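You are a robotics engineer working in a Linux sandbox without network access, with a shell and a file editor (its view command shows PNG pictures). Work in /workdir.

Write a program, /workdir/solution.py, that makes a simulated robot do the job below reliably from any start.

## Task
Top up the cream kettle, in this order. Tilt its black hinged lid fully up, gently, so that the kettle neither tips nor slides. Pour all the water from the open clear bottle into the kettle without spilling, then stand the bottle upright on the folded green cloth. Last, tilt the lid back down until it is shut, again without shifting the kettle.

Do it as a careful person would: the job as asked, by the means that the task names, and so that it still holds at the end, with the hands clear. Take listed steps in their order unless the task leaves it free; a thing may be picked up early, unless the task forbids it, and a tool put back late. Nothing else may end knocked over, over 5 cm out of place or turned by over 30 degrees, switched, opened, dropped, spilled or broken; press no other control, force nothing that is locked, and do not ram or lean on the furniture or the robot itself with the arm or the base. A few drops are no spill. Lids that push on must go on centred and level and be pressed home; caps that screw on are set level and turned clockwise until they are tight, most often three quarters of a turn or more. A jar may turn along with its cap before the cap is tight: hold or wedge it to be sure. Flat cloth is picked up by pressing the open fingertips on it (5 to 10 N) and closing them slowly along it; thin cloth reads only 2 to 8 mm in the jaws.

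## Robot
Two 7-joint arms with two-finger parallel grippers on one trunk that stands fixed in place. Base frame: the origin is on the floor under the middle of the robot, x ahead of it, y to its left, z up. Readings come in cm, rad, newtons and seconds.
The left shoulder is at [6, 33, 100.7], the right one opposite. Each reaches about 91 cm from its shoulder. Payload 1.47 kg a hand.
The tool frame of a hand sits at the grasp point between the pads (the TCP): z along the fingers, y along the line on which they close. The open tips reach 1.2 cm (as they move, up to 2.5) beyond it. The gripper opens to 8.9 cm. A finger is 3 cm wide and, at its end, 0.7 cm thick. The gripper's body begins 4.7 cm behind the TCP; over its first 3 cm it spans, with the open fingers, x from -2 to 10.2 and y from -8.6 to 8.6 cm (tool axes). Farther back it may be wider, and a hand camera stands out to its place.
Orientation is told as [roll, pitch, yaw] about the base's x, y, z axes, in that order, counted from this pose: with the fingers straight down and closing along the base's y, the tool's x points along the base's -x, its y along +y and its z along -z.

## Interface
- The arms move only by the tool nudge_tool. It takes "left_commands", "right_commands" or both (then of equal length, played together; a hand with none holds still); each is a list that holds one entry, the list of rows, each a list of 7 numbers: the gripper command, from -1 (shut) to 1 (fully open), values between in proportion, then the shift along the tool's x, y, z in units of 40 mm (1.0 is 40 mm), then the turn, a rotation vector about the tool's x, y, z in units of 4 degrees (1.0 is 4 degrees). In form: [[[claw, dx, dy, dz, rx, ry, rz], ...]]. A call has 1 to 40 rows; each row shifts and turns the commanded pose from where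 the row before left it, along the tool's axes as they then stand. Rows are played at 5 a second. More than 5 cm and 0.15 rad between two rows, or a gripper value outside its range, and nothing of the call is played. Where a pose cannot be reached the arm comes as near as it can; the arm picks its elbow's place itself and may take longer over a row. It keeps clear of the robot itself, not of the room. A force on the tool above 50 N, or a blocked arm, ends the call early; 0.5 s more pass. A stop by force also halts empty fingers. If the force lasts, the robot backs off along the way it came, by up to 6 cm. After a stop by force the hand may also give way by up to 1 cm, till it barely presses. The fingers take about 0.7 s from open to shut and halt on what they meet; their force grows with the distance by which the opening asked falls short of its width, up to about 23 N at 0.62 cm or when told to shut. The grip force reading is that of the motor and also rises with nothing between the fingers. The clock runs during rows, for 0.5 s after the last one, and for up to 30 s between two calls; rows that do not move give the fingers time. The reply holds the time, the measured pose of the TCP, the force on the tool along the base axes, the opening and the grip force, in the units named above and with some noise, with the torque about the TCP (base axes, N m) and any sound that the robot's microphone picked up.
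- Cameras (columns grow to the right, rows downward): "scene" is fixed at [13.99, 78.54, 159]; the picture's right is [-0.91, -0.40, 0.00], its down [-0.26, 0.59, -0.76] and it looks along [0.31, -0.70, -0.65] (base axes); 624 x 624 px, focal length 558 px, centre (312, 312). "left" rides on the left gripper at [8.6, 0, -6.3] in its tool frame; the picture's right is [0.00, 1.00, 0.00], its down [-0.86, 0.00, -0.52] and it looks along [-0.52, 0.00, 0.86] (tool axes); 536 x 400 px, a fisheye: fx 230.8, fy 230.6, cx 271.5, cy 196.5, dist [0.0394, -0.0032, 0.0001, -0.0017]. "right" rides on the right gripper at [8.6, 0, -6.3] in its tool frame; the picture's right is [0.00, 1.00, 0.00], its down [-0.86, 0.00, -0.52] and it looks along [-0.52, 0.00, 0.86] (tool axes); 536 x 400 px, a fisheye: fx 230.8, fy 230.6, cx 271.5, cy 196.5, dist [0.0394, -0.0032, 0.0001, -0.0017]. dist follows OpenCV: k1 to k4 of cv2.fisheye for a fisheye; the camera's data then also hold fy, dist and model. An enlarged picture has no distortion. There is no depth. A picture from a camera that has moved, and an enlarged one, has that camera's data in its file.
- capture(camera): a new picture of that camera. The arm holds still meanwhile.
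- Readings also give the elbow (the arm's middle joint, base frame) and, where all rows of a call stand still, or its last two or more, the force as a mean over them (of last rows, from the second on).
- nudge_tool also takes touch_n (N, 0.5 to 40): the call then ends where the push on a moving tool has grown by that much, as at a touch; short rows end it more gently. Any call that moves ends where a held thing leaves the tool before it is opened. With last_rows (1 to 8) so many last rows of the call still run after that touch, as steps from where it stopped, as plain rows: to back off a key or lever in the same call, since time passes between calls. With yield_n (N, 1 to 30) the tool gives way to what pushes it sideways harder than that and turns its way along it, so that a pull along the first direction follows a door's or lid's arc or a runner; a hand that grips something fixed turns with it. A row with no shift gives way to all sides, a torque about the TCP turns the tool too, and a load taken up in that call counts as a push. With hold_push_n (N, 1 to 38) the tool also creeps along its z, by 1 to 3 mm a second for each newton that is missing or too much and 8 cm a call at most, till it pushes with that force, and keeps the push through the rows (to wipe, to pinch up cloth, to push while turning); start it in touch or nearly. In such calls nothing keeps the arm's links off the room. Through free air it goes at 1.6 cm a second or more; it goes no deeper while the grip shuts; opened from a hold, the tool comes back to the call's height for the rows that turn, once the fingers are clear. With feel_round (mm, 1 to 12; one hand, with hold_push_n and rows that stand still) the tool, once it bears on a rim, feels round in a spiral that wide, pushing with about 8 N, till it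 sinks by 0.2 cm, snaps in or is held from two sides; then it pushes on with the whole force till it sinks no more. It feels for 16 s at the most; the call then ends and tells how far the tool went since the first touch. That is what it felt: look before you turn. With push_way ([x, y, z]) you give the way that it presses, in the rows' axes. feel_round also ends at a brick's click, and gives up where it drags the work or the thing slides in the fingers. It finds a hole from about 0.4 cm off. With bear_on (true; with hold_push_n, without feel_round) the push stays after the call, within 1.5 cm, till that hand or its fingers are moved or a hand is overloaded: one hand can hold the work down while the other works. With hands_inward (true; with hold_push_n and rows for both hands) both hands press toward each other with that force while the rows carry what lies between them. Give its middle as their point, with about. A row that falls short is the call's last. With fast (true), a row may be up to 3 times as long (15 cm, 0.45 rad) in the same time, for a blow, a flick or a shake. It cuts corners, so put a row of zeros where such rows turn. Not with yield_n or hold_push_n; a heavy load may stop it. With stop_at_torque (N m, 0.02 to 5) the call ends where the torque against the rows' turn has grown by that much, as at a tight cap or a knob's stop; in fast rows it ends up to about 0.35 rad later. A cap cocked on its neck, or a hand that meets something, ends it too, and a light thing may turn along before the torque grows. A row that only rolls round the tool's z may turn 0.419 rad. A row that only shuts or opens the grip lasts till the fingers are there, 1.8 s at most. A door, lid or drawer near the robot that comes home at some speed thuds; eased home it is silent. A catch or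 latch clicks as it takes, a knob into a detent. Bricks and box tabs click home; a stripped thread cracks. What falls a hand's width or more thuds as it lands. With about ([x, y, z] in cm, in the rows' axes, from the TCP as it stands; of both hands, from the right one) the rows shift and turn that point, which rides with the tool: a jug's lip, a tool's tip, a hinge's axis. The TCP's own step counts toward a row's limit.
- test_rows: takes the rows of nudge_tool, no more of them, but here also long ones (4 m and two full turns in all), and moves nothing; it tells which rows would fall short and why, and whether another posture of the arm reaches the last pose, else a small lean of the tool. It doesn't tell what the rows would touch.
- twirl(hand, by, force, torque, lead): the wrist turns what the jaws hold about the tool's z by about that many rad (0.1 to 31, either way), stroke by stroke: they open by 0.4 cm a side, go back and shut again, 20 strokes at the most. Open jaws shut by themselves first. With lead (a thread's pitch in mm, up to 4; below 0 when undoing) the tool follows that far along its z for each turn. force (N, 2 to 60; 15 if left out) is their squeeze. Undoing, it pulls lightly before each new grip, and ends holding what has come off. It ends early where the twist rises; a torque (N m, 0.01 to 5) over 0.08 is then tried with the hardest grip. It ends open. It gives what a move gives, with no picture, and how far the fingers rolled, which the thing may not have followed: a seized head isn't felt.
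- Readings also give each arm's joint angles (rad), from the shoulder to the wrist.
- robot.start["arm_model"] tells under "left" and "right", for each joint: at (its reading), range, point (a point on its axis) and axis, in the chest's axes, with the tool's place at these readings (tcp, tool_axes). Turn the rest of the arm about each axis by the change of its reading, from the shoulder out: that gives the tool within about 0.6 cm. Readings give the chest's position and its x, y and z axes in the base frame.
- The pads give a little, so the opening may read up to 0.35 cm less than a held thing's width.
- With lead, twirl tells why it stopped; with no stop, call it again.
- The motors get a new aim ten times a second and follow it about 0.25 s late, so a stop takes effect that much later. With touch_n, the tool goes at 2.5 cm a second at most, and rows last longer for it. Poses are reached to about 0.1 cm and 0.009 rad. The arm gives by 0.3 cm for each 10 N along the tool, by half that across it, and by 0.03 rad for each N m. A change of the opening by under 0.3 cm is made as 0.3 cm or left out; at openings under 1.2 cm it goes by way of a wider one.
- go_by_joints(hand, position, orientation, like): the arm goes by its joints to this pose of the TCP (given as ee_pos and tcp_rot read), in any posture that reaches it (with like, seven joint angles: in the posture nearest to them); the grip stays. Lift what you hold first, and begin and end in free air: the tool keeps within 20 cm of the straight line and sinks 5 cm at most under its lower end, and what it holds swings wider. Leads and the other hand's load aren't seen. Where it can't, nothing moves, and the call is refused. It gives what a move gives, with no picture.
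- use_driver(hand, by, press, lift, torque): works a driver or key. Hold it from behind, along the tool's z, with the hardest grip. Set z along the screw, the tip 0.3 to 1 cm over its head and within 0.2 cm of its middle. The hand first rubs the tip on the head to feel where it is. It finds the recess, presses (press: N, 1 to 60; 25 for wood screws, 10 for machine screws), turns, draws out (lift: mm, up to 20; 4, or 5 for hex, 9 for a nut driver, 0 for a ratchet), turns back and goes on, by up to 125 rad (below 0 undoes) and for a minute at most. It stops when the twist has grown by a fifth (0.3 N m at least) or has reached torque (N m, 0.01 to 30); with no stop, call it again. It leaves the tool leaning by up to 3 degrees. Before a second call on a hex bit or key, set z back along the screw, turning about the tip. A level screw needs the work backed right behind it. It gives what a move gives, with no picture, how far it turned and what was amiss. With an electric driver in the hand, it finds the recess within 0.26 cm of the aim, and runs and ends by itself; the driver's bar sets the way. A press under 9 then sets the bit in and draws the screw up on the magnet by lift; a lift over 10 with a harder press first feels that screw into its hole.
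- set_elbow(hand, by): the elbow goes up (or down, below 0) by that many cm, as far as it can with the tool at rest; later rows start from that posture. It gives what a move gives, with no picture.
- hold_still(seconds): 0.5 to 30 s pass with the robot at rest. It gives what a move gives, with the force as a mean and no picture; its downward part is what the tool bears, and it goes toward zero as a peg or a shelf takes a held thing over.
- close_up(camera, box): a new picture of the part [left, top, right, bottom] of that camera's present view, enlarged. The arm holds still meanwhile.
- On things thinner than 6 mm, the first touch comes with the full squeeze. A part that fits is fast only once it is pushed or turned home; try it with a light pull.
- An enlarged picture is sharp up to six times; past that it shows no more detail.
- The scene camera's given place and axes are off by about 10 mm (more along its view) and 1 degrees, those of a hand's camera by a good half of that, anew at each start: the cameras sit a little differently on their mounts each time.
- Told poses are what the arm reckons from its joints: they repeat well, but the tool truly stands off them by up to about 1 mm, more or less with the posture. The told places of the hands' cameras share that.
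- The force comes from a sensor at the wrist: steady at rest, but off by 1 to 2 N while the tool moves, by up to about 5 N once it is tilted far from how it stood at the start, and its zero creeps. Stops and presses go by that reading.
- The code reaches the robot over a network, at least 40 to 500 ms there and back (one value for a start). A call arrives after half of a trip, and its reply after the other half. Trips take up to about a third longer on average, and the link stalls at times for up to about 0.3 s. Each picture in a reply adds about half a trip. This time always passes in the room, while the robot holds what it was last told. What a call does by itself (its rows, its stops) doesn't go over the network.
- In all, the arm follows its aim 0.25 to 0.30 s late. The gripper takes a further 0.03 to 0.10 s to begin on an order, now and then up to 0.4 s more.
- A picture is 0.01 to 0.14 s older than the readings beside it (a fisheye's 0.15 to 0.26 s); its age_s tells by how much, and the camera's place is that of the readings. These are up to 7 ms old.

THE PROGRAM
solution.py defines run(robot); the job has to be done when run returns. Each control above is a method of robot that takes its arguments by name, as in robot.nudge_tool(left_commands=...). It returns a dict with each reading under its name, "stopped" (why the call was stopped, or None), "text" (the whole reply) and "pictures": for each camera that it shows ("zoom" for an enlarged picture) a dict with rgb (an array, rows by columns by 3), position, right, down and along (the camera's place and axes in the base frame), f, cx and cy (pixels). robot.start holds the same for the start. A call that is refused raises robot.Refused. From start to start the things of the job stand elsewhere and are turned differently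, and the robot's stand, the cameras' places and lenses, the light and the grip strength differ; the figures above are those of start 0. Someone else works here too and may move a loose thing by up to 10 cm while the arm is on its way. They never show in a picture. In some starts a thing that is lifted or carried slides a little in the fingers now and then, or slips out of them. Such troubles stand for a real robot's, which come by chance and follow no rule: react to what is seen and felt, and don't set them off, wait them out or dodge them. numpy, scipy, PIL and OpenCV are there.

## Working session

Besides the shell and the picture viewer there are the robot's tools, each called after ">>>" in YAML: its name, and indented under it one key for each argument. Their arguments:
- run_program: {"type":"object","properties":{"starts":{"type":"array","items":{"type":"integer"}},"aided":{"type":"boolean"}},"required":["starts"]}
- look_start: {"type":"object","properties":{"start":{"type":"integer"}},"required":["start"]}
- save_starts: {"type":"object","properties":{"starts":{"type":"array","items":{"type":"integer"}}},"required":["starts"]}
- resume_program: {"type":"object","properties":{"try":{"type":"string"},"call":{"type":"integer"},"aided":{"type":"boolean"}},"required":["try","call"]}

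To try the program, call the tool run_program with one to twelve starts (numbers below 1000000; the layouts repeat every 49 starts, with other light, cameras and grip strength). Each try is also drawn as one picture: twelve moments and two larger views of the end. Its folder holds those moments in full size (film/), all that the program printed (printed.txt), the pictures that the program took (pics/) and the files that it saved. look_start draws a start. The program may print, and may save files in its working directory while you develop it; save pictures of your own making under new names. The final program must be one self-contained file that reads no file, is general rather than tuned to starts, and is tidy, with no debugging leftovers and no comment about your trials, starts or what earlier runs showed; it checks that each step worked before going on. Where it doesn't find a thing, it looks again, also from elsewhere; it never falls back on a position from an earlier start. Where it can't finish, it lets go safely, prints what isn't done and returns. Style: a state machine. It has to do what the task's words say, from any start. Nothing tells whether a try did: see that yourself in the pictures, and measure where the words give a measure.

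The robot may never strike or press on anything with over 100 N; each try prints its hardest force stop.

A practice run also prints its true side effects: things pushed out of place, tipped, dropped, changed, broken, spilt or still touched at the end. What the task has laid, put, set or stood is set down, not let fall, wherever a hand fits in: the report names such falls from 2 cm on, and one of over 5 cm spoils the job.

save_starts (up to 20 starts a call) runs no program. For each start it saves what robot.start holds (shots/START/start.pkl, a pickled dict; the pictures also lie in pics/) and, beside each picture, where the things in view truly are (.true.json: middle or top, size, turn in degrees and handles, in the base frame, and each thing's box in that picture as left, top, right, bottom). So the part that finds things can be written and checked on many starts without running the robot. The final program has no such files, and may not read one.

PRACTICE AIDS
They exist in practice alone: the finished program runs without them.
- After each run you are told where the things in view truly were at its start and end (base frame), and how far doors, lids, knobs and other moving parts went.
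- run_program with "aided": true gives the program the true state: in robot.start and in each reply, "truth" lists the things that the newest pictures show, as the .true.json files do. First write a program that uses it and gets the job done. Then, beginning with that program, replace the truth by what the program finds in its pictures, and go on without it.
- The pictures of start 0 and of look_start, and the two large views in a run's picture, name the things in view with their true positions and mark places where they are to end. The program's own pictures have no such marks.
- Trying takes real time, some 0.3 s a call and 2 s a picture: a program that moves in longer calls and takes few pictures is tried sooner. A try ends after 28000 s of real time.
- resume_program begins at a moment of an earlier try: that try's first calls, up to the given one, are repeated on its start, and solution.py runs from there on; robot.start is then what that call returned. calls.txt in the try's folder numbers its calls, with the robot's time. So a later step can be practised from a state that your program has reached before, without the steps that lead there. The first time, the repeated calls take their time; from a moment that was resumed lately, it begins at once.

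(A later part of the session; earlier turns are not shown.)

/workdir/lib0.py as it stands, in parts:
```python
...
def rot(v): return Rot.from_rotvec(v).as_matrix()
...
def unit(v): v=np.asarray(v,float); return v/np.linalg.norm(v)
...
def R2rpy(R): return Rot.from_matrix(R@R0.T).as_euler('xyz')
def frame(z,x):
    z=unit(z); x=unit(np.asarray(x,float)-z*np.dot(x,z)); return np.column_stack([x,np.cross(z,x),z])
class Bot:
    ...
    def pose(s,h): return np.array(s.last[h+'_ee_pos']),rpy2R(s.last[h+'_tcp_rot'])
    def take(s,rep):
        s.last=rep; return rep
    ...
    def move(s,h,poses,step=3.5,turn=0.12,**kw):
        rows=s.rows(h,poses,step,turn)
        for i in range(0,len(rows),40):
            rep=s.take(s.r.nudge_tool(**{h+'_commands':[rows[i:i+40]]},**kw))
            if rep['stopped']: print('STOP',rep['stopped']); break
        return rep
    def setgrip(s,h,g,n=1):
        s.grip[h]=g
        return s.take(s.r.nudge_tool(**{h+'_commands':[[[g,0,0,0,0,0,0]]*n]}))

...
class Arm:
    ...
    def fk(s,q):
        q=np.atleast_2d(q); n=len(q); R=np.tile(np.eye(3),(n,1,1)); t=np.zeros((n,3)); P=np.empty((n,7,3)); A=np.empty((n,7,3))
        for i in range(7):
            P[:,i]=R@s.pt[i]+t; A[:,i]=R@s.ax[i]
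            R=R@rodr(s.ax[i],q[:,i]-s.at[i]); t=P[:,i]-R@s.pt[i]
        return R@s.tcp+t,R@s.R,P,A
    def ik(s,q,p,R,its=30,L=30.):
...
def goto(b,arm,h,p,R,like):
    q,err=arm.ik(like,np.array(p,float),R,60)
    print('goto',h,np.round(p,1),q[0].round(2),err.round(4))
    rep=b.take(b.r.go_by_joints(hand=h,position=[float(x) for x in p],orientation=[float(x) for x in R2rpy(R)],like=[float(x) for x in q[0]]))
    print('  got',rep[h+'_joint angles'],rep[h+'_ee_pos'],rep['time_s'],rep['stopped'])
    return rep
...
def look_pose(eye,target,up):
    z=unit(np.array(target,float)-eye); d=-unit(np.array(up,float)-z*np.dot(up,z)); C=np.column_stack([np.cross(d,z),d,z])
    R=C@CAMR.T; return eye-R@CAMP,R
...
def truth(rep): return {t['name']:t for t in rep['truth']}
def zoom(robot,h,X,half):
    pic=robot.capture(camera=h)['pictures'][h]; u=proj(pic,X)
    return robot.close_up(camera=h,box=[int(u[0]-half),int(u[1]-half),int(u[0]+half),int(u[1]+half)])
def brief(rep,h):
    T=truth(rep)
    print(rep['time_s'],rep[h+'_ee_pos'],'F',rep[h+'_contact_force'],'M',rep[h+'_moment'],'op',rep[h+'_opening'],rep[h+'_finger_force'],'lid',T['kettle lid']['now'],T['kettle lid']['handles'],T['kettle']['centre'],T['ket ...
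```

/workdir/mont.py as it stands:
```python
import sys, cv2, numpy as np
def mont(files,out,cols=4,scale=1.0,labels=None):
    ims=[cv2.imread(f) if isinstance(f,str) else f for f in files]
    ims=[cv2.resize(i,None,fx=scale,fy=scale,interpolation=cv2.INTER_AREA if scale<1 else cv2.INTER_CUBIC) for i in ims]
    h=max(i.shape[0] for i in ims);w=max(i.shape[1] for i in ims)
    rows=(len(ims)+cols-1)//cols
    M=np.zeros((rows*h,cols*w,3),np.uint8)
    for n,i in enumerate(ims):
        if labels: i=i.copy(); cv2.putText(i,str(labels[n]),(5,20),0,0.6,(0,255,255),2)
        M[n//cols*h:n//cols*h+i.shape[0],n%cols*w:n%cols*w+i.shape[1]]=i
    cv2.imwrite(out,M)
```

```bash
cd /workdir; head -12 runs/005_start9/printed.txt | cut -c1-300; ls runs/005_start9/pics | grep png; head -12 runs/005_start9/calls.txt
```

```text
goto right [ 42 -33 125] [-0.   -0.48 -0.    1.76  0.    1.57 -0.  ] [0.]
  got [0.007, -0.478, -0.003, 1.754, -0.003, 1.576, 0.005] [42.04, -33.01, 125.0] 3.7 None
goto right [ 63.1 -25.7 107.7] [ 0.08 -0.09  0.07  2.09 -0.16  0.52  0.26] [0.]
  got [0.014, -0.091, 0.126, 2.089, -0.145, 0.518, 0.244] [63.13, -25.73, 107.72] 6.0 None
goto right [ 51.2 -25.7  89.7] [ 0.14  1.06  0.17  2.58  0.22 -1.66 -0.04] [0.8225]
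  got [-1.201, 0.988, 0.997, 2.841, 2.646, 1.723, 2.281] [51.12, -25.7, 89.72] 11.3 None
goto right [ 68.4 -28.5 106.1] [-0.12  0.6   0.24  0.96  0.02  1.58 -1.49] [0.]
  got [-0.145, 0.599, 0.281, 0.972, -0.007, 1.573, -1.485] [68.42, -28.46, 106.06] 19.6 None
24.5 [68.39, -27.62, 99.71] F [0.2, -0.2, -0.1] M [0.04, 0.01, 0.0] op 4.44 0.1 lid -0.0 [[78.4, -29.6, 98.2]] [77.0, -25.4, 85.8] 108.0 None [-0.154, 0.564, 0.281, 1.211, -0.005, 1.375, -1.485]
26.8 [68.39, -27.59, 99.63] F [0.3, -0.1, -0.3] M [0.01, 0.04, 0.0] op 3.16 0.0 lid -0.0 [[78.4, -29.6, 98.2]] [77.0, -25.4, 85.8] 108.0 None [-0.154, 0.562, 0.281, 1.215, -0.005, 1.372, -1.485]
28.0 [68.39, -27.59, 99.63] F [0.3, 0.0, -0.2] M [0.0, 0.03, 0.01] op 0.0 23.2 lid -0.0 [[78.4, -29.6, 98.2]] [77.0, -25.4, 85.8] 108.0 None [-0.154, 0.562, 0.281, 1.215, -0.005, 1.372, -1.485]
want 10 [ 68.4 -26.8  99.4]
000_left.png
000_right.png
000_scene.png
004_right.png
005_zoom.png
008_right.png
009_zoom.png
010_right.png
011_zoom.png
012_right.png
013_zoom.png
017_right.png
018_zoom.png
020_right.png
022_zoom.png
025_right.png
026_zoom.png
035_right.png
036_zoom.png
037_scene.png
1 3.7 s go_by_joints
2 6.0 s go_by_joints
3 6.4 s capture
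4 6.9 s close_up
5 11.3 s go_by_joints
6 11.7 s capture
7 12.2 s close_up
8 12.7 s capture
9 13.2 s close_up
10 13.7 s capture
11 14.2 s close_up
12 19.6 s go_by_joints
```

View /workdir/runs/005_start9/film.png

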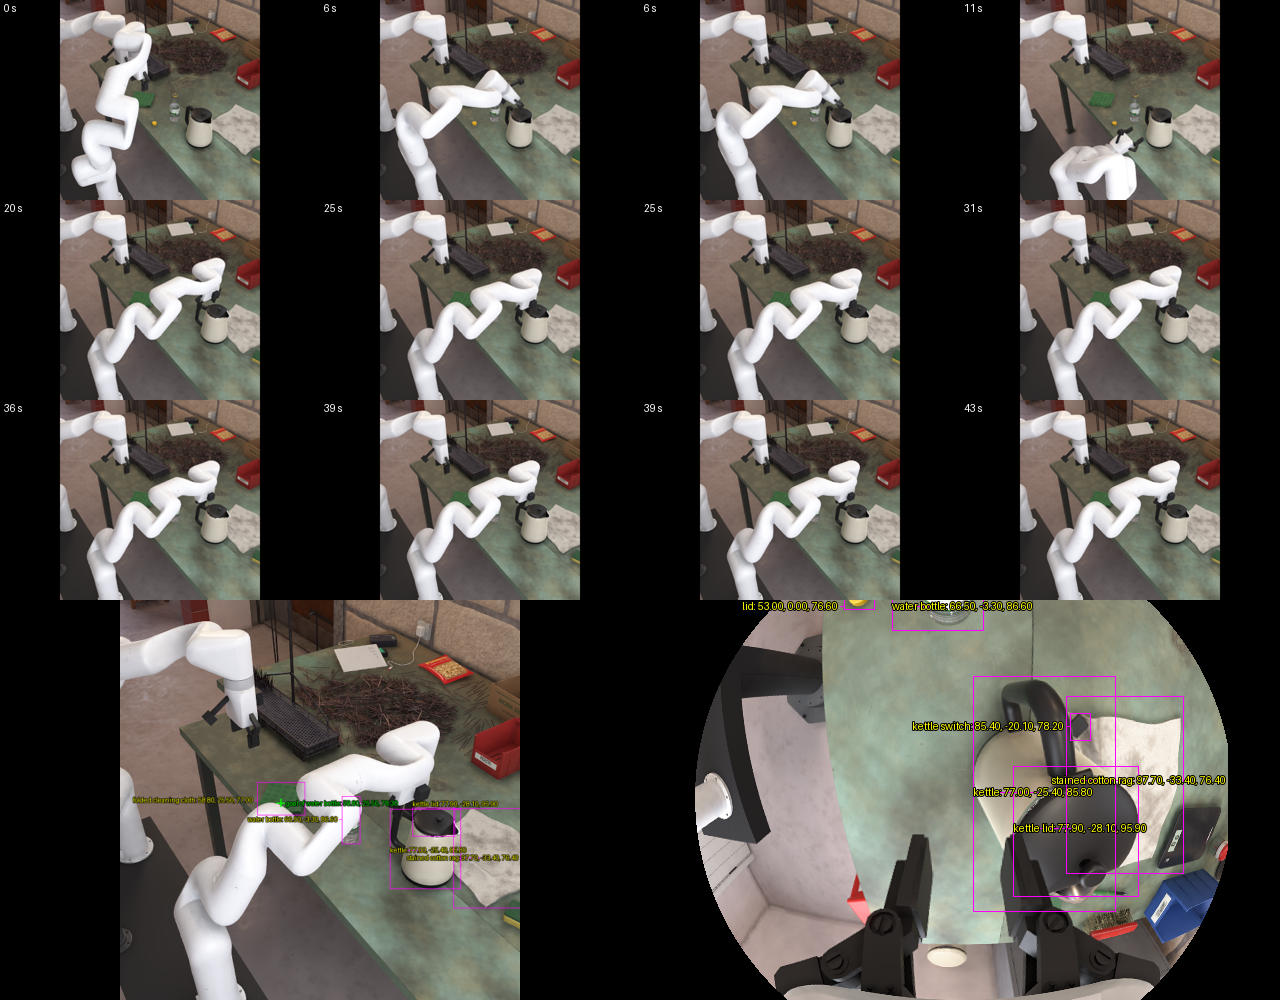

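```bash
cd /workdir; python3 -c "
from mont import *
mont([f'runs/005_start9/pics/{s}.png' for s in ('005_zoom','009_zoom','011_zoom','013_zoom','008_right','025_right')],'view/a.png',3,1.1)
"; cat runs/005_start9/pics/009_zoom.json runs/005_start9/pics/011_zoom.json runs/005_start9/pics/005_zoom.json
```

```text
{"position": [43.29, -25.66, 96.9], "right": [0.0043, -1.0, -0.0], "down": [-0.3402, -0.0014, -0.9403], "along": [0.9403, 0.0041, -0.3402], "f": 698.0, "cx": 265.9, "cy": 524.7, "age_s": 0.214}{"position": [43.29, -25.66, 96.9], "right": [0.0044, -1.0, 0.0001], "down": [-0.3401, -0.0016, -0.9403], "along": [0.9403, 0.0041, -0.3401], "f": 1278.8, "cx": 162.9, "cy": 832.3, "age_s": 0.203}{"position": [66.33, -25.65, 117.9], "right": [0.0028, -1.0, -0.0009], "down": [-0.9959, -0.0027, -0.0906], "along": [0.0906, 0.0012, -0.9959], "f": 484.5, "cx": 266.4, "cy": 269.3, "age_s": 0.212}
```

View /workdir/view/a.png

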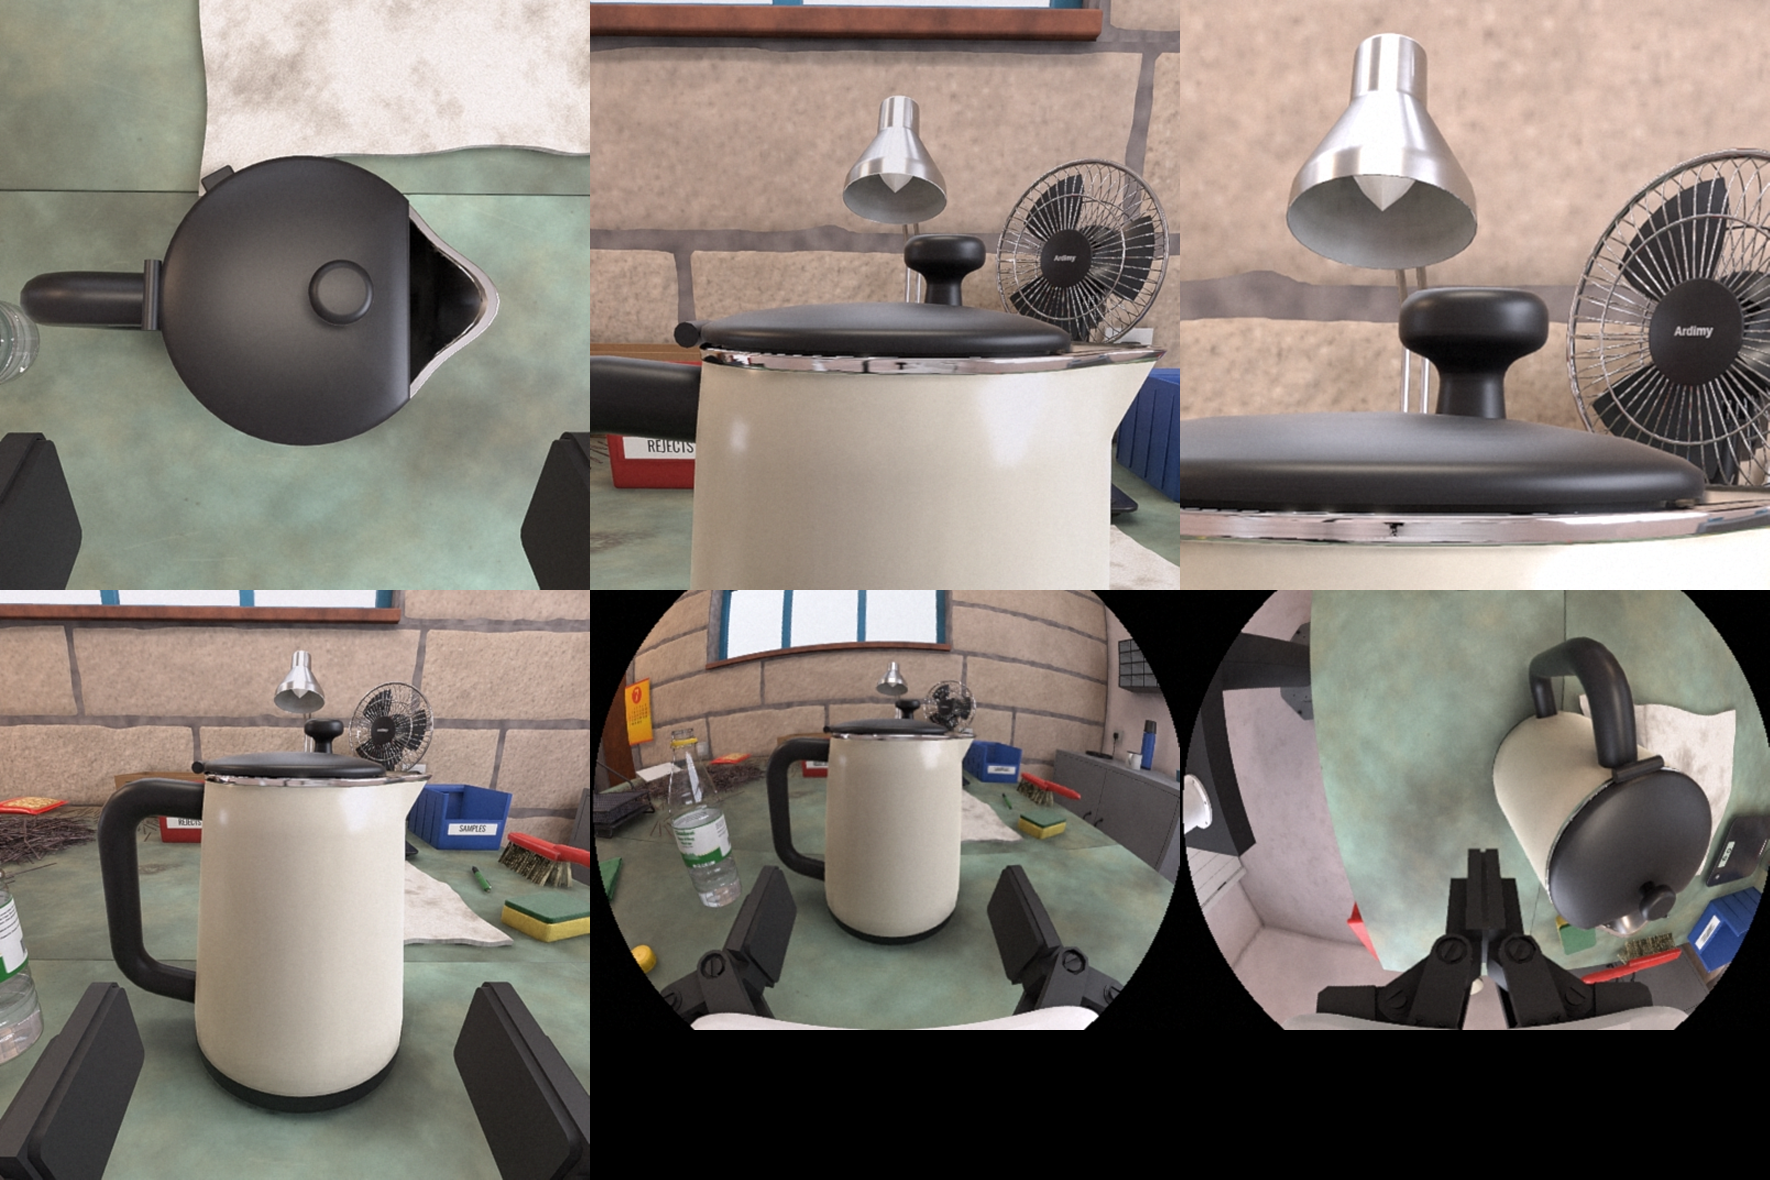

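```bash
cd /workdir; cat > solution.py <<'E'
import sys; sys.path.insert(0,'/workdir')
from lib0 import *
def run(robot):
    b=Bot(robot); h='right'
    arm=Arm(robot.start['arm_model'][h],np.array(robot.start['chest position']))
    T=truth(robot.start); L=T['kettle lid']
    knob=np.array(L['handles'][0]); c=np.array(L['centre']); piv=np.array(L['pivot']); ax=unit(L['axis'])
    nat=[0,0.3,0,1.4,0,1.0,0]
    goto(b,arm,h,[42,-33,125],frame([0.3,0,-1],[1,0,0]),nat)
    R=frame([0,0.5,-1],[0,1,0])
    goto(b,arm,h,knob-R[:,2]*10,R,nat)
    b.setgrip(h,0.0)
    zoom(robot,h,knob,80)
    brief(b.move(h,[(knob-R[:,2]*1.9+[0,0,0.2],R)],step=1.0),h)
    zoom(robot,h,knob,80)
    brief(b.setgrip(h,-0.3),h)
    brief(b.setgrip(h,-1),h)
    zoom(robot,h,knob,80)
    p0,_=b.pose(h)
    R1=R
    for a in (10,20,30,40,50,60,70,78,81,84):
        k=piv+rot(ax*np.radians(a))@(knob-piv)
        Q=rot(ax*np.radians(max(0,a-40)))
        print('want',a,k.round(1))
        brief(b.move(h,[(k+Q@(p0-knob),Q@R)],step=0.5),h)
        brief(robot.hold_still(seconds=0.5),h)
        if a in (30,70): zoom(robot,h,k,80); robot.capture(camera='scene')
        if a==20:
            brief(b.setgrip(h,-0.2),h);brief(b.take(robot.hold_still(seconds=3)),h)
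            if truth(b.last)['kettle lid']['now']<10: return
            brief(b.setgrip(h,-1),h)
    brief(b.setgrip(h,0),h);brief(robot.hold_still(seconds=5),h)
E
```

```text
(no output)
```

>>> run_program:
  starts: [9]
  aided: true

```text
start 9: the program ran to its end; ended at 27 s after 18 calls; force stops 0; side effects: none; picture: runs/006_start9/film.png
truly, at the start (base frame, cm): kettle lid middle [68.3, -25.7, 95.9], turned to -0.0 degrees (shut 0.0, open 82.0); water bottle middle [66.5, -3.3, 86.6], turned -85.0 degrees; kettle middle [68.4, -22.9, 85.8], turned 89.0 degrees; folded cleaning cloth middle [58.8, 25.5, 77.0], turned -45.0 degrees
truly, at the end (base frame, cm): kettle lid middle [68.4, -25.7, 95.9], turned to -0.0 degrees (shut 0.0, open 82.0); water bottle middle [66.5, -3.3, 86.6], turned -85.0 degrees; kettle middle [68.4, -22.9, 85.8], turned 90.0 degrees; folded cleaning cloth middle [58.8, 25.5, 77.0], turned -45.0 degrees; kettle switch middle [78.1, -20.5, 78.2], turned to 0.0 degrees (shut 0.0, open 14.0); stained cotton rag middle [97.1, -33.7, 76.3], its own corners [[77.8, -18.4, 76.7], [81.9, -50.7, 76.4], [114.4, -48.0, 76.5], [110.3, -15.5, 76.3]], 100% lying open; lid middle [53.0, 0.0, 76.6], turned -90.0 degrees; sponge middle [87.0, -58.0, 77.6]
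truly, parts that move: kettle lid turns from 0 (shut) to 82 (open) degrees: -0 at the start, -0 to 19.1 on the way, -0 at the end; kettle switch turns from 0 (shut) to 14 (open) degrees: -0 at the start, -0 to -0 on the way, 0 at the end
goto right [ 42 -33 125] [-0.   -0.48 -0.    1.76  0.    1.57 -0.  ] [0.]
  got [0.009, -0.476, -0.007, 1.752, -0.002, 1.578, 0.0] [42.04, -33.01, 125.03] 3.7 None
goto right [ 68.4 -31.8 107.1] [-0.29  0.64  0.25  0.93  0.31  1.63 -1.65] [0.0001]
  got [-0.295, 0.637, 0.255, 0.932, 0.309, 1.627, -1.646] [68.41, -31.83, 107.13] 6.6 None
11.5 [68.41, -28.07, 100.1] F [0.9, -0.5, -0.8] M [0.12, 0.13, 0.07] op 4.44 0.1 lid -0.0 [[68.4, -27.3, 98.2]] [68.4, -22.9, 85.8] 89.0 None [-0.269, 0.569, 0.267, 1.244, 0.332, 1.374, -1.682]
13.8 [68.41, -28.11, 100.12] F [0.8, -0.6, -0.9] M [0.14, 0.11, 0.05] op 3.16 0.1 lid -0.0 [[68.4, -27.3, 98.2]] [68.4, -22.9, 85.8] 89.0 None [-0.269, 0.569, 0.267, 1.244, 0.332, 1.374, -1.682]
15.0 [68.38, -28.11, 100.13] F [-0.3, -0.9, -0.7] M [0.17, 0.13, 0.08] op 2.36 28.1 lid -0.0 [[68.4, -27.3, 98.2]] [68.4, -22.9, 85.8] 90.0 None [-0.271, 0.569, 0.267, 1.244, 0.332, 1.374, -1.682]
want 10 [ 68.4 -26.8  99.4]
17.5 [68.41, -27.63, 101.38] F [-1.5, -1.3, -0.6] M [0.18, 0.07, 0.06] op 2.36 27.9 lid 9.5 [[68.4, -26.8, 99.4]] [68.4, -22.9, 85.8] 90.0 None [-0.255, 0.571, 0.267, 1.203, 0.318, 1.407, -1.655]
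18.9 [68.42, -27.64, 101.37] F [-0.1, -1.5, -0.6] M [0.16, 0.1, 0.06] op 2.36 27.9 lid 9.4 [[68.4, -26.8, 99.4]] [68.4, -22.9, 85.8] 90.0 None [-0.257, 0.572, 0.267, 1.203, 0.319, 1.408, -1.655]
want 20 [ 68.4 -26.1 100.6]
20.3 [68.39, -26.99, 102.55] F [1.0, -3.5, -0.2] M [0.05, 0.1, 0.05] op 2.32 28.0 lid 19.0 [[68.4, -26.1, 100.5]] [68.4, -22.9, 85.8] 90.0 None [-0.25, 0.564, 0.272, 1.185, 0.321, 1.421, -1.637]
21.6 [68.39, -26.99, 102.55] F [0.9, -3.4, 0.0] M [0.05, 0.1, 0.03] op 2.32 27.7 lid 19.1 [[68.4, -26.1, 100.5]] [68.4, -22.9, 85.8] 90.0 None [-0.25, 0.564, 0.272, 1.185, 0.321, 1.421, -1.639]
22.9 [68.37, -26.89, 102.47] F [0.8, -0.5, -1.1] M [0.12, 0.1, 0.06] op 3.56 0.0 lid -0.0 [[68.4, -27.3, 98.2]] [68.4, -22.9, 85.8] 90.0 None [-0.25, 0.571, 0.274, 1.178, 0.323, 1.429, -1.635]
26.8 [68.38, -26.9, 102.47] F [0.8, -0.5, -1.1] M [0.14, 0.1, 0.06] op 3.56 0.2 lid -0.0 [[68.4, -27.3, 98.2]] [68.4, -22.9, 85.8] 90.0 None [-0.25, 0.571, 0.272, 1.178, 0.323, 1.429, -1.635]
```

```bash
cd /workdir; cat > solution.py <<'E'
import sys; sys.path.insert(0,'/workdir')
from lib0 import *
def run(robot):
    b=Bot(robot); h='right'
    arm=Arm(robot.start['arm_model'][h],np.array(robot.start['chest position']))
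    T=truth(robot.start); L=T['kettle lid']
    knob=np.array(L['handles'][0]); c=np.array(L['centre']); piv=np.array(L['pivot']); ax=unit(L['axis'])
    hd=unit((piv-knob)*[1,1,0])
    nat=[0,0.3,0,1.4,0,1.0,0]
    goto(b,arm,h,[42,-33,125],frame([0.3,0,-1],[1,0,0]),nat)
    R=frame(hd*1.0+[0,0,-1],hd)
    goto(b,arm,h,knob-R[:,2]*10,R,nat)
    b.setgrip(h,0.0)
    brief(b.move(h,[(knob-R[:,2]*1.9+R[:,0]*0.6,R)],step=1.0),h)
    zoom(robot,h,knob,80)
    brief(b.setgrip(h,-0.3),h)
    brief(b.setgrip(h,-1),h)
    p0,_=b.pose(h)
    def at(a):
        Q=rot(ax*np.radians(a)); return piv+Q@(p0-piv),Q@R
    last=0
    for a in (10,20,30,40,50,60,70,78,81,84,86):
        print('want',a)
        brief(b.move(h,[at((a+last)/2),at(a)],step=0.5),h); last=a
    zoom(robot,h,truth(b.last)['kettle lid']['handles'][0],80); robot.capture(camera='scene')
    for a in (82,78,74,70,65,60,55,50,45,40,30):
        print('want',a)
        brief(b.move(h,[at((a+last)/2),at(a)],step=0.5),h); last=a
        brief(b.setgrip(h,-0.2),h);brief(b.take(robot.hold_still(seconds=5)),h)
        if truth(b.last)['kettle lid']['now']<a-5: return
        b.setgrip(h,-1)
E
```

```text
(no output)
```

>>> run_program:
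  starts: [28]
  aided: true

```text
start 28: the program ran to its end; ended at 56 s after 33 calls; force stops 0; side effects: none; picture: runs/007_start28/film.png
truly, at the start (base frame, cm): kettle lid middle [55.1, -25.3, 95.9], turned to -0.0 degrees (shut 0.0, open 82.0); water bottle middle [63.9, 8.7, 86.6], turned -27.0 degrees; kettle middle [56.7, -27.7, 85.8], turned -54.0 degrees; folded cleaning cloth middle [60.9, 35.3, 77.0], turned -162.0 degrees
truly, at the end (base frame, cm): kettle lid middle [55.5, -25.9, 95.9], turned to -0.0 degrees (shut 0.0, open 82.0); water bottle middle [63.9, 8.7, 86.6], turned -27.0 degrees; kettle middle [57.1, -28.2, 85.8], turned -55.0 degrees; folded cleaning cloth middle [60.9, 35.3, 77.0], turned -162.0 degrees; kettle switch middle [50.6, -35.8, 78.2], turned to 0.0 degrees (shut 0.0, open 14.0); sponge middle [87.0, -53.0, 77.6]
truly, parts that move: kettle lid turns from 0 (shut) to 82 (open) degrees: -0 at the start, -0 to 81.9 on the way, -0 at the end; kettle switch turns from 0 (shut) to 14 (open) degrees: -0 at the start, -0 to -0 on the way, 0 at the end
, -30.7, 103.6]] [56.7, -27.6, 85.8] -55.0 None [-0.232, 0.6, 0.096, 1.018, 0.375, 1.922, 0.867]
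want 81
26.5 [60.13, -32.28, 104.65] F [-1.6, 0.8, -7.2] M [-0.2, -0.03, 0.02] op 2.41 23.1 lid 81.2 [[59.2, -31.0, 103.6]] [56.7, -27.6, 85.8] -54.0 None [-0.251, 0.674, 0.106, 0.918, 0.403, 1.988, 0.876]
want 84
27.6 [60.36, -32.67, 104.55] F [-1.0, 0.4, -7.7] M [-0.2, -0.04, -0.08] op 2.41 22.6 lid 81.6 [[59.4, -31.3, 103.6]] [57.0, -27.9, 85.8] -55.0 None [-0.274, 0.733, 0.117, 0.84, 0.435, 2.04, 0.894]
want 86
28.8 [60.63, -32.93, 104.49] F [0.7, 1.2, -5.4] M [-0.19, -0.02, -0.08] op 2.41 23.0 lid 81.9 [[59.6, -31.6, 103.6]] [57.1, -28.1, 85.8] -54.0 None [-0.284, 0.813, 0.131, 0.721, 0.452, 2.108, 0.913]
want 82
30.5 [60.16, -32.41, 104.68] F [0.8, 1.0, -5.1] M [0.05, -0.27, -0.07] op 2.41 22.7 lid 77.1 [[59.2, -31.1, 103.7]] [57.1, -28.2, 85.8] -55.0 None [-0.262, 0.682, 0.108, 0.908, 0.417, 1.998, 0.876]
32.0 [60.16, -32.41, 104.7] F [-0.2, -0.1, -0.3] M [0.02, -0.03, -0.03] op 3.56 0.1 lid 81.8 [[59.6, -31.6, 103.6]] [57.1, -28.2, 85.8] -55.0 None [-0.26, 0.682, 0.108, 0.908, 0.415, 1.997, 0.876]
37.6 [60.16, -32.41, 104.68] F [-0.2, -0.3, -0.2] M [0.04, -0.04, -0.05] op 3.56 0.1 lid 81.8 [[59.6, -31.6, 103.6]] [57.1, -28.2, 85.8] -55.0 None [-0.26, 0.682, 0.108, 0.908, 0.415, 1.997, 0.876]
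want 78
39.8 [59.81, -31.97, 104.8] F [1.5, 0.3, -3.2] M [0.0, -0.14, -0.03] op 2.38 23.2 lid 77.4 [[59.2, -31.2, 103.7]] [57.1, -28.2, 85.8] -55.0 None [-0.234, 0.599, 0.094, 1.021, 0.38, 1.918, 0.864]
40.9 [59.75, -31.99, 104.94] F [0.2, 0.0, 0.0] M [-0.02, 0.02, 0.0] op 3.56 0.1 lid 78.4 [[59.3, -31.3, 103.6]] [57.1, -28.2, 85.8] -55.0 None [-0.232, 0.604, 0.094, 1.007, 0.379, 1.932, 0.871]
46.5 [59.75, -31.99, 104.92] F [0.1, 0.0, -0.2] M [-0.02, 0.0, 0.0] op 3.56 0.0 lid 78.3 [[59.3, -31.3, 103.6]] [57.1, -28.2, 85.8] -55.0 None [-0.232, 0.604, 0.094, 1.007, 0.379, 1.932, 0.871]
want 74
48.8 [59.41, -31.45, 105.04] F [-1.2, -0.7, 0.7] M [-0.1, 0.12, 0.04] op 2.38 22.8 lid 73.3 [[58.9, -30.8, 103.7]] [57.1, -28.2, 85.8] -55.0 None [-0.202, 0.522, 0.084, 1.117, 0.337, 1.847, 0.86]
49.9 [59.42, -31.41, 105.0] F [-0.2, -0.1, -0.1] M [0.0, -0.04, -0.03] op 3.56 0.0 lid -0.0 [[54.5, -24.6, 98.2]] [57.1, -28.2, 85.8] -55.0 None [-0.201, 0.522, 0.086, 1.117, 0.337, 1.845, 0.86]
55.5 [59.42, -31.42, 105.0] F [-0.2, 0.0, -0.2] M [0.0, -0.03, -0.02] op 3.56 0.1 lid -0.0 [[54.5, -24.6, 98.2]] [57.1, -28.2, 85.8] -55.0 None [-0.201, 0.522, 0.086, 1.117, 0.337, 1.845, 0.86]
```

```bash
cd /workdir; head -28 runs/007_start28/printed.txt | cut -c1-220; cd runs/007_start28/pics; ls *.png; cd /workdir; python3 -c "
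from mont import *
import glob
f=sorted(glob.glob('runs/007_start28/pics/*.png'))[3:]
mont(f,'view/a.png',3,1.0)
"
```

```text
goto right [ 42 -33 125] [ 0.   -0.48 -0.    1.76 -0.    1.57 -0.  ] [0.]
  got [0.016, -0.478, -0.01, 1.756, -0.007, 1.576, 0.007] [42.02, -33.02, 124.96] 3.6 None
goto right [ 50.1 -18.4 105.3] [ 0.28 -0.1   0.38  2.06 -0.78  1.31  1.87] [0.]
  got [0.237, -0.099, 0.415, 2.056, -0.775, 1.306, 1.864] [50.1, -18.35, 105.28] 6.6 None
10.5 [53.67, -23.37, 100.02] F [0.2, 0.0, 0.4] M [0.05, 0.04, -0.02] op 4.46 0.1 lid -0.0 [[54.2, -24.1, 98.2]] [56.7, -27.7, 85.8] -54.0 None [0.166, -0.047, 0.337, 2.161, -0.89, 1.105, 1.902]
12.1 [53.69, -23.36, 99.96] F [0.1, -0.4, 0.4] M [0.1, 0.03, 0.02] op 3.14 0.1 lid -0.0 [[54.2, -24.1, 98.2]] [56.7, -27.7, 85.8] -54.0 None [0.166, -0.047, 0.337, 2.162, -0.892, 1.105, 1.904]
13.2 [53.69, -23.36, 99.96] F [0.0, -0.3, 0.4] M [0.07, 0.03, 0.01] op 2.41 22.4 lid -0.0 [[54.2, -24.1, 98.2]] [56.7, -27.7, 85.8] -54.0 None [0.166, -0.047, 0.337, 2.162, -0.892, 1.105, 1.904]
want 10
14.7 [54.19, -24.03, 101.33] F [-0.4, -0.3, -1.1] M [-0.03, 0.14, 0.04] op 2.41 22.5 lid 10.0 [[54.5, -24.5, 99.5]] [56.7, -27.6, 85.8] -55.0 None [0.133, -0.065, 0.281, 2.091, -0.663, 1.079, 1.672]
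want 20
16.2 [54.79, -24.91, 102.58] F [-0.5, -0.7, -0.5] M [-0.12, 0.14, 0.06] op 2.41 23.0 lid 20.4 [[54.9, -25.1, 100.7]] [56.7, -27.6, 85.8] -55.0 None [0.103, -0.056, 0.229, 2.011, -0.464, 1.098, 1.48]
want 30
17.7 [55.48, -25.87, 103.54] F [-1.1, 0.3, 0.3] M [-0.07, 0.14, 0.06] op 2.41 23.2 lid 30.0 [[55.4, -25.7, 101.6]] [56.7, -27.6, 85.8] -54.0 None [0.066, -0.01, 0.178, 1.895, -0.258, 1.173, 1.281]
want 40
19.2 [56.33, -27.07, 104.36] F [-0.7, 0.6, -0.1] M [0.05, 0.03, 0.05] op 2.41 22.6 lid 40.7 [[56.0, -26.7, 102.5]] [56.7, -27.6, 85.8] -55.0 None [0.021, 0.058, 0.136, 1.766, -0.093, 1.278, 1.133]
want 50
20.6 [57.18, -28.3, 104.84] F [-0.9, 0.7, 0.2] M [0.0, 0.05, 0.16] op 2.41 23.5 lid 50.5 [[56.7, -27.7, 103.1]] [56.6, -27.6, 85.8] -55.0 None [-0.037, 0.162, 0.103, 1.604, 0.063, 1.426, 1.004]
want 60
22.1 [58.17, -29.69, 105.09] F [-1.1, 0.1, 0.0] M [0.0, 0.04, 0.17] op 2.41 23.4 lid 61.4 [[57.5, -28.8, 103.5]] [56.6, -27.6, 85.8] -55.0 None [-0.103, 0.291, 0.084, 1.422, 0.185, 1.587, 0.918]
want 70
23.6 [59.03, -30.83, 105.03] F [0.3, 0.4, -1.1] M [-0.05, -0.02, -0.03] op 2.41 22.9 lid 70.2 [[58.2, -29.8, 103.7]] [56.7, -27.6, 85.8] -54.0 None [-0.171, 0.443, 0.084, 1.22, 0.29, 1.763, 0.873]
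want 78
25.1 [59.79, -31.94, 104.78] F [-2.1, 0.0, -4.2] M [-0.08, 0.0, -0.01] op 2.41 23.4 lid 78.7 [[58.9, -30.7, 103.6]] [56.7, -27.6, 85.8] -55.0 None [-0.232, 0.6, 0.096, 1.018, 0.375, 1.922, 0.867]
want 81
26.5 [60.13, -32.28, 104.65] F [-1.6, 0.8, -7.2] M [-0.2, -0.03, 0.02] op 2.41 23.1 lid 81.2 [[59.2, -31.0, 103.6]] [56.7, -27.6, 85.8] -54.0 None [-0.251, 0.674, 0.106, 0.918, 0.403, 1.988, 0.876]
want 84
27.6 [60.36, -32.67, 104.55] F [-1.0, 0.4, -7.7] M [-0.2, -0.04, -0.08] op 2.41 22.6 lid 81.6 [[59.4, -31.3, 103.6]] [57.0, -27.9, 85.8] -55.0 None [-0.274, 0.733, 0.117, 0.84, 0.435, 2.04, 0.894]
want 86
000_left.png
000_right.png
000_scene.png
006_right.png
007_zoom.png
025_right.png
026_zoom.png
027_scene.png
```

View /workdir/view/a.png

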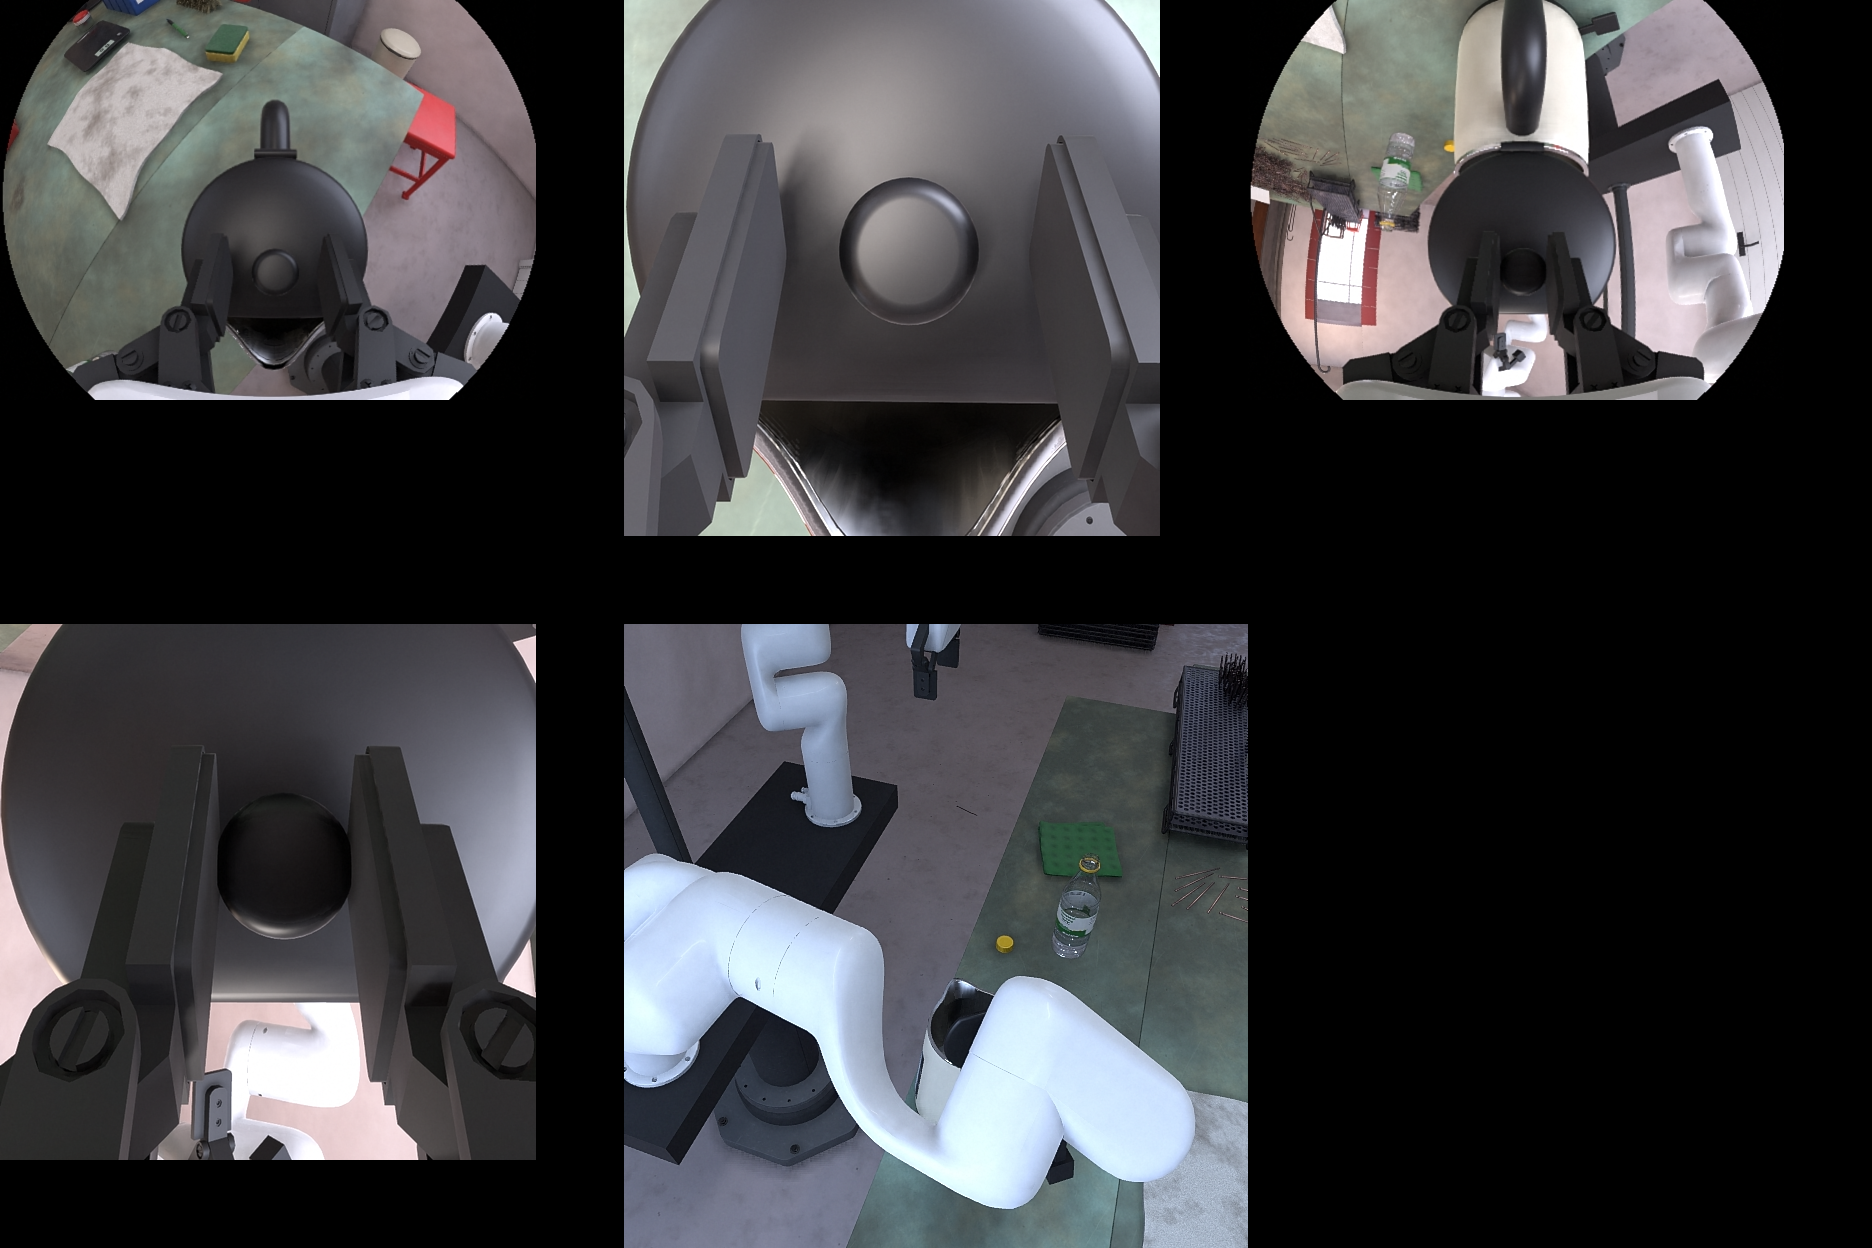

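```bash
cd /workdir; cat > t.py <<'E'
from lib0 import *
import re
d=pickle.load(open('shots/28/start.pkl','rb'))
a=Arm(d['arm_model']['right'],np.array(d['chest position']))
Q=[[0.237, -0.099, 0.415, 2.056, -0.775, 1.306, 1.864]]+[eval(l[l.rindex('['):]) for l in open('runs/007_start28/printed.txt') if ' F ' in l]
Q=np.array(Q); q=Q[0]
for q1 in Q[1:]:
    p,R,_,_=a.fk(q1); q,_=a.ik(q,p,R); print(np.round(q[0]-q1,3))
E
python3 t.py
cat > solution.py <<'E'
import sys; sys.path.insert(0,'/workdir')
from lib0 import *
def run(robot):
    b=Bot(robot)
    A={h:Arm(robot.start['arm_model'][h],np.array(robot.start['chest position'])) for h in ('left','right')}
    nat=[0,0.0,0,1.4,0,1.0,0]
    goto(b,A['right'],'right',[42,-40,125],frame([0.3,0,-1],[1,0,0]),nat)
    goto(b,A['left'],'left',[50,33,115],frame([0,0,-1],[1,0,0]),nat)
    p,R=look_pose(np.array([50,-25,128.]),[50,33,128.],[0,0,1]); goto(b,A['right'],'right',p,R,[0,0.3,0.3,1.6,1.0,1.4,-1.0])
    robot.close_up(camera='right',box=[170,95,370,295])
    robot.close_up(camera='right',box=[110,40,430,360])
    b.setgrip('left',0.44)
    robot.close_up(camera='right',box=[210,180,330,300])
    goto(b,A['left'],'left',[50,33,115],frame([0,0,-1],[0,1,0]),nat)
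    robot.close_up(camera='right',box=[210,180,330,300])
    b.setgrip('left',-0.45)
    robot.close_up(camera='right',box=[210,180,330,300])
    b.setgrip('left',1)
    robot.close_up(camera='right',box=[210,180,330,300])
    # command base test: press closed fingers on the bench
    h='left'
    b.setgrip(h,-1)
    b.move(h,[(np.array([48,58,82.]),b.pose(h)[1])])
    r=b.take(robot.nudge_tool(left_commands=[[[-1,0,0,0.1,0,0,0]]*20],touch_n=3)); brief(r,h); print(r['text'])
    for i in range(4): brief(b.take(robot.nudge_tool(left_commands=[[[-1,0,0,0.025,0,0,0]]])),h)
    for i in range(3): brief(b.take(robot.nudge_tool(left_commands=[[[-1,0,0,0.0,0,0,0]]])),h)
    for i in range(6): brief(b.take(robot.nudge_tool(left_commands=[[[-1,0,0,-0.025,0,0,0]]])),h)
    b.move(h,[(np.array([48,58,92.]),b.pose(h)[1])])
E
```

```text
[-0.001 -0.     0.001  0.     0.    -0.    -0.   ]
[-0.001 -0.     0.001  0.     0.    -0.    -0.   ]
[-0.001 -0.     0.001  0.     0.    -0.    -0.   ]
[-0.003 -0.     0.003  0.     0.    -0.    -0.   ]
[-0.003 -0.     0.003  0.     0.    -0.    -0.   ]
[ 0.001  0.    -0.001  0.    -0.     0.     0.   ]
[ 0.004 -0.    -0.005  0.     0.    -0.    -0.   ]
[ 0.01  -0.    -0.011 -0.     0.002  0.    -0.001]
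[ 0.014 -0.    -0.018 -0.     0.005  0.001 -0.003]
[ 0.018 -0.    -0.026 -0.001  0.009  0.002 -0.006]
[ 0.017 -0.001 -0.03  -0.001  0.014  0.004 -0.008]
[ 0.015 -0.001 -0.029 -0.001  0.015  0.004 -0.008]
[ 0.014 -0.001 -0.03  -0.001  0.017  0.004 -0.008]
[ 0.012 -0.    -0.029 -0.002  0.018  0.004 -0.007]
[ 0.018 -0.001 -0.034 -0.001  0.018  0.005 -0.009]
[ 0.018 -0.001 -0.035 -0.002  0.018  0.005 -0.009]
[ 0.018 -0.001 -0.035 -0.002  0.018  0.005 -0.009]
[ 0.021 -0.001 -0.036 -0.001  0.017  0.005 -0.009]
[ 0.021 -0.001 -0.036 -0.001  0.017  0.005 -0.009]
[ 0.021 -0.001 -0.036 -0.001  0.017  0.005 -0.009]
[ 0.024 -0.001 -0.038 -0.001  0.016  0.004 -0.009]
[ 0.025 -0.001 -0.039 -0.001  0.016  0.004 -0.01 ]
[ 0.025 -0.001 -0.039 -0.001  0.016  0.004 -0.01 ]
```

>>> run_program:
  starts: [28]
  aided: true

```text
start 28: the program crashed; ended at 7 s after 3 calls; force stops 0; side effects: none; picture: runs/008_start28/film.png
truly, at the start (base frame, cm): kettle lid middle [55.1, -25.3, 95.9], turned to -0.0 degrees (shut 0.0, open 82.0); water bottle middle [63.9, 8.7, 86.6], turned -27.0 degrees; kettle middle [56.7, -27.7, 85.8], turned -54.0 degrees; folded cleaning cloth middle [60.9, 35.3, 77.0], turned -162.0 degrees
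truly, at the end (base frame, cm): kettle lid middle [55.1, -25.3, 95.9], turned to -0.0 degrees (shut 0.0, open 82.0); water bottle middle [63.9, 8.7, 86.6], turned -27.0 degrees; kettle middle [56.7, -27.7, 85.8], turned -54.0 degrees; folded cleaning cloth middle [60.9, 35.3, 77.0], turned -162.0 degrees
truly, parts that move: kettle lid turns from 0 (shut) to 82 (open) degrees: -0 at the start, -0 to -0 on the way, -0 at the end
goto right [ 42 -40 125] [-0.07 -0.46 -0.1   1.74  0.    1.57 -0.17] [0.]
  got [-0.061, -0.459, -0.11, 1.737, -0.002, 1.576, -0.162] [41.96, -40.04, 124.98] 3.4 None
goto left [ 50  33 115] [-0.   -0.09 -0.    1.62 -0.    1.62 -0.  ] [0.0001]
  got [0.044, -0.089, -0.038, 1.611, -0.005, 1.621, 0.002] [50.0, 32.99, 115.01] 7.1 None
goto right [ 50.  -15.2 123.9] [-0.3   0.04  0.16  2.21  1.94  2.   -2.12] [0.]
Traceback (most recent call last):
  File "solution.py", line 9, in run
    p,R=look_pose(np.array([50,-25,128.]),[50,33,128.],[0,0,1]); goto(b,A['right'],'right',p,R,[0,0.3,0.3,1.6,1.0,1.4,-1.0])
                                                                 ~~~~^^^^^^^^^^^^^^^^^^^^^^^^^^^^^^^^^^^^^^^^^^^^^^^^^^^^^^^
  File "/workdir/lib0.py", line 65, in goto
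    rep=b.take(b.r.go_by_joints(hand=h,position=[float(x) for x in p],orientation=[float(x) for x in R2rpy(R)],like=[float(x) for x in q[0]]))
               ~~~~~~~~~~~~~~~~^^^^^^^^^^^^^^^^^^^^^^^^^^^^^^^^^^^^^^^^^^^^^^^^^^^^^^^^^^^^^^^^^^^^^^^^^^^^^^^^^^^^^^^^^^^^^^^^^^^^^^^^^^^^^^
Refused: it found no way there; nothing moved
```

```bash
cd /workdir; cat >> lib0.py <<'E'
def goto(b,arm,h,p,R,like):
    q,err=arm.ik(like,np.array(p,float),R,60); q=q[0]
    print('goto',h,np.round(p,1),q.round(2),err.round(4))
    return jmove(b,arm,h,q)
def jmove(b,arm,h,q,step=1.2):
    q0=np.array(b.last[h+'_joint angles']); n=int(np.ceil(np.abs(q-q0).max()/step))
    for i in range(1,n+1):
        qi=q0+(q-q0)*i/n; p,R,_,_=arm.fk(qi)
        rep=b.take(b.r.go_by_joints(hand=h,position=[float(x) for x in p[0]],orientation=[float(x) for x in R2rpy(R[0])],like=[float(x) for x in qi]))
    print('  got',rep[h+'_joint angles'],rep[h+'_ee_pos'],rep['time_s'],rep['stopped'])
    return rep
E
```

```text
(no output)
```

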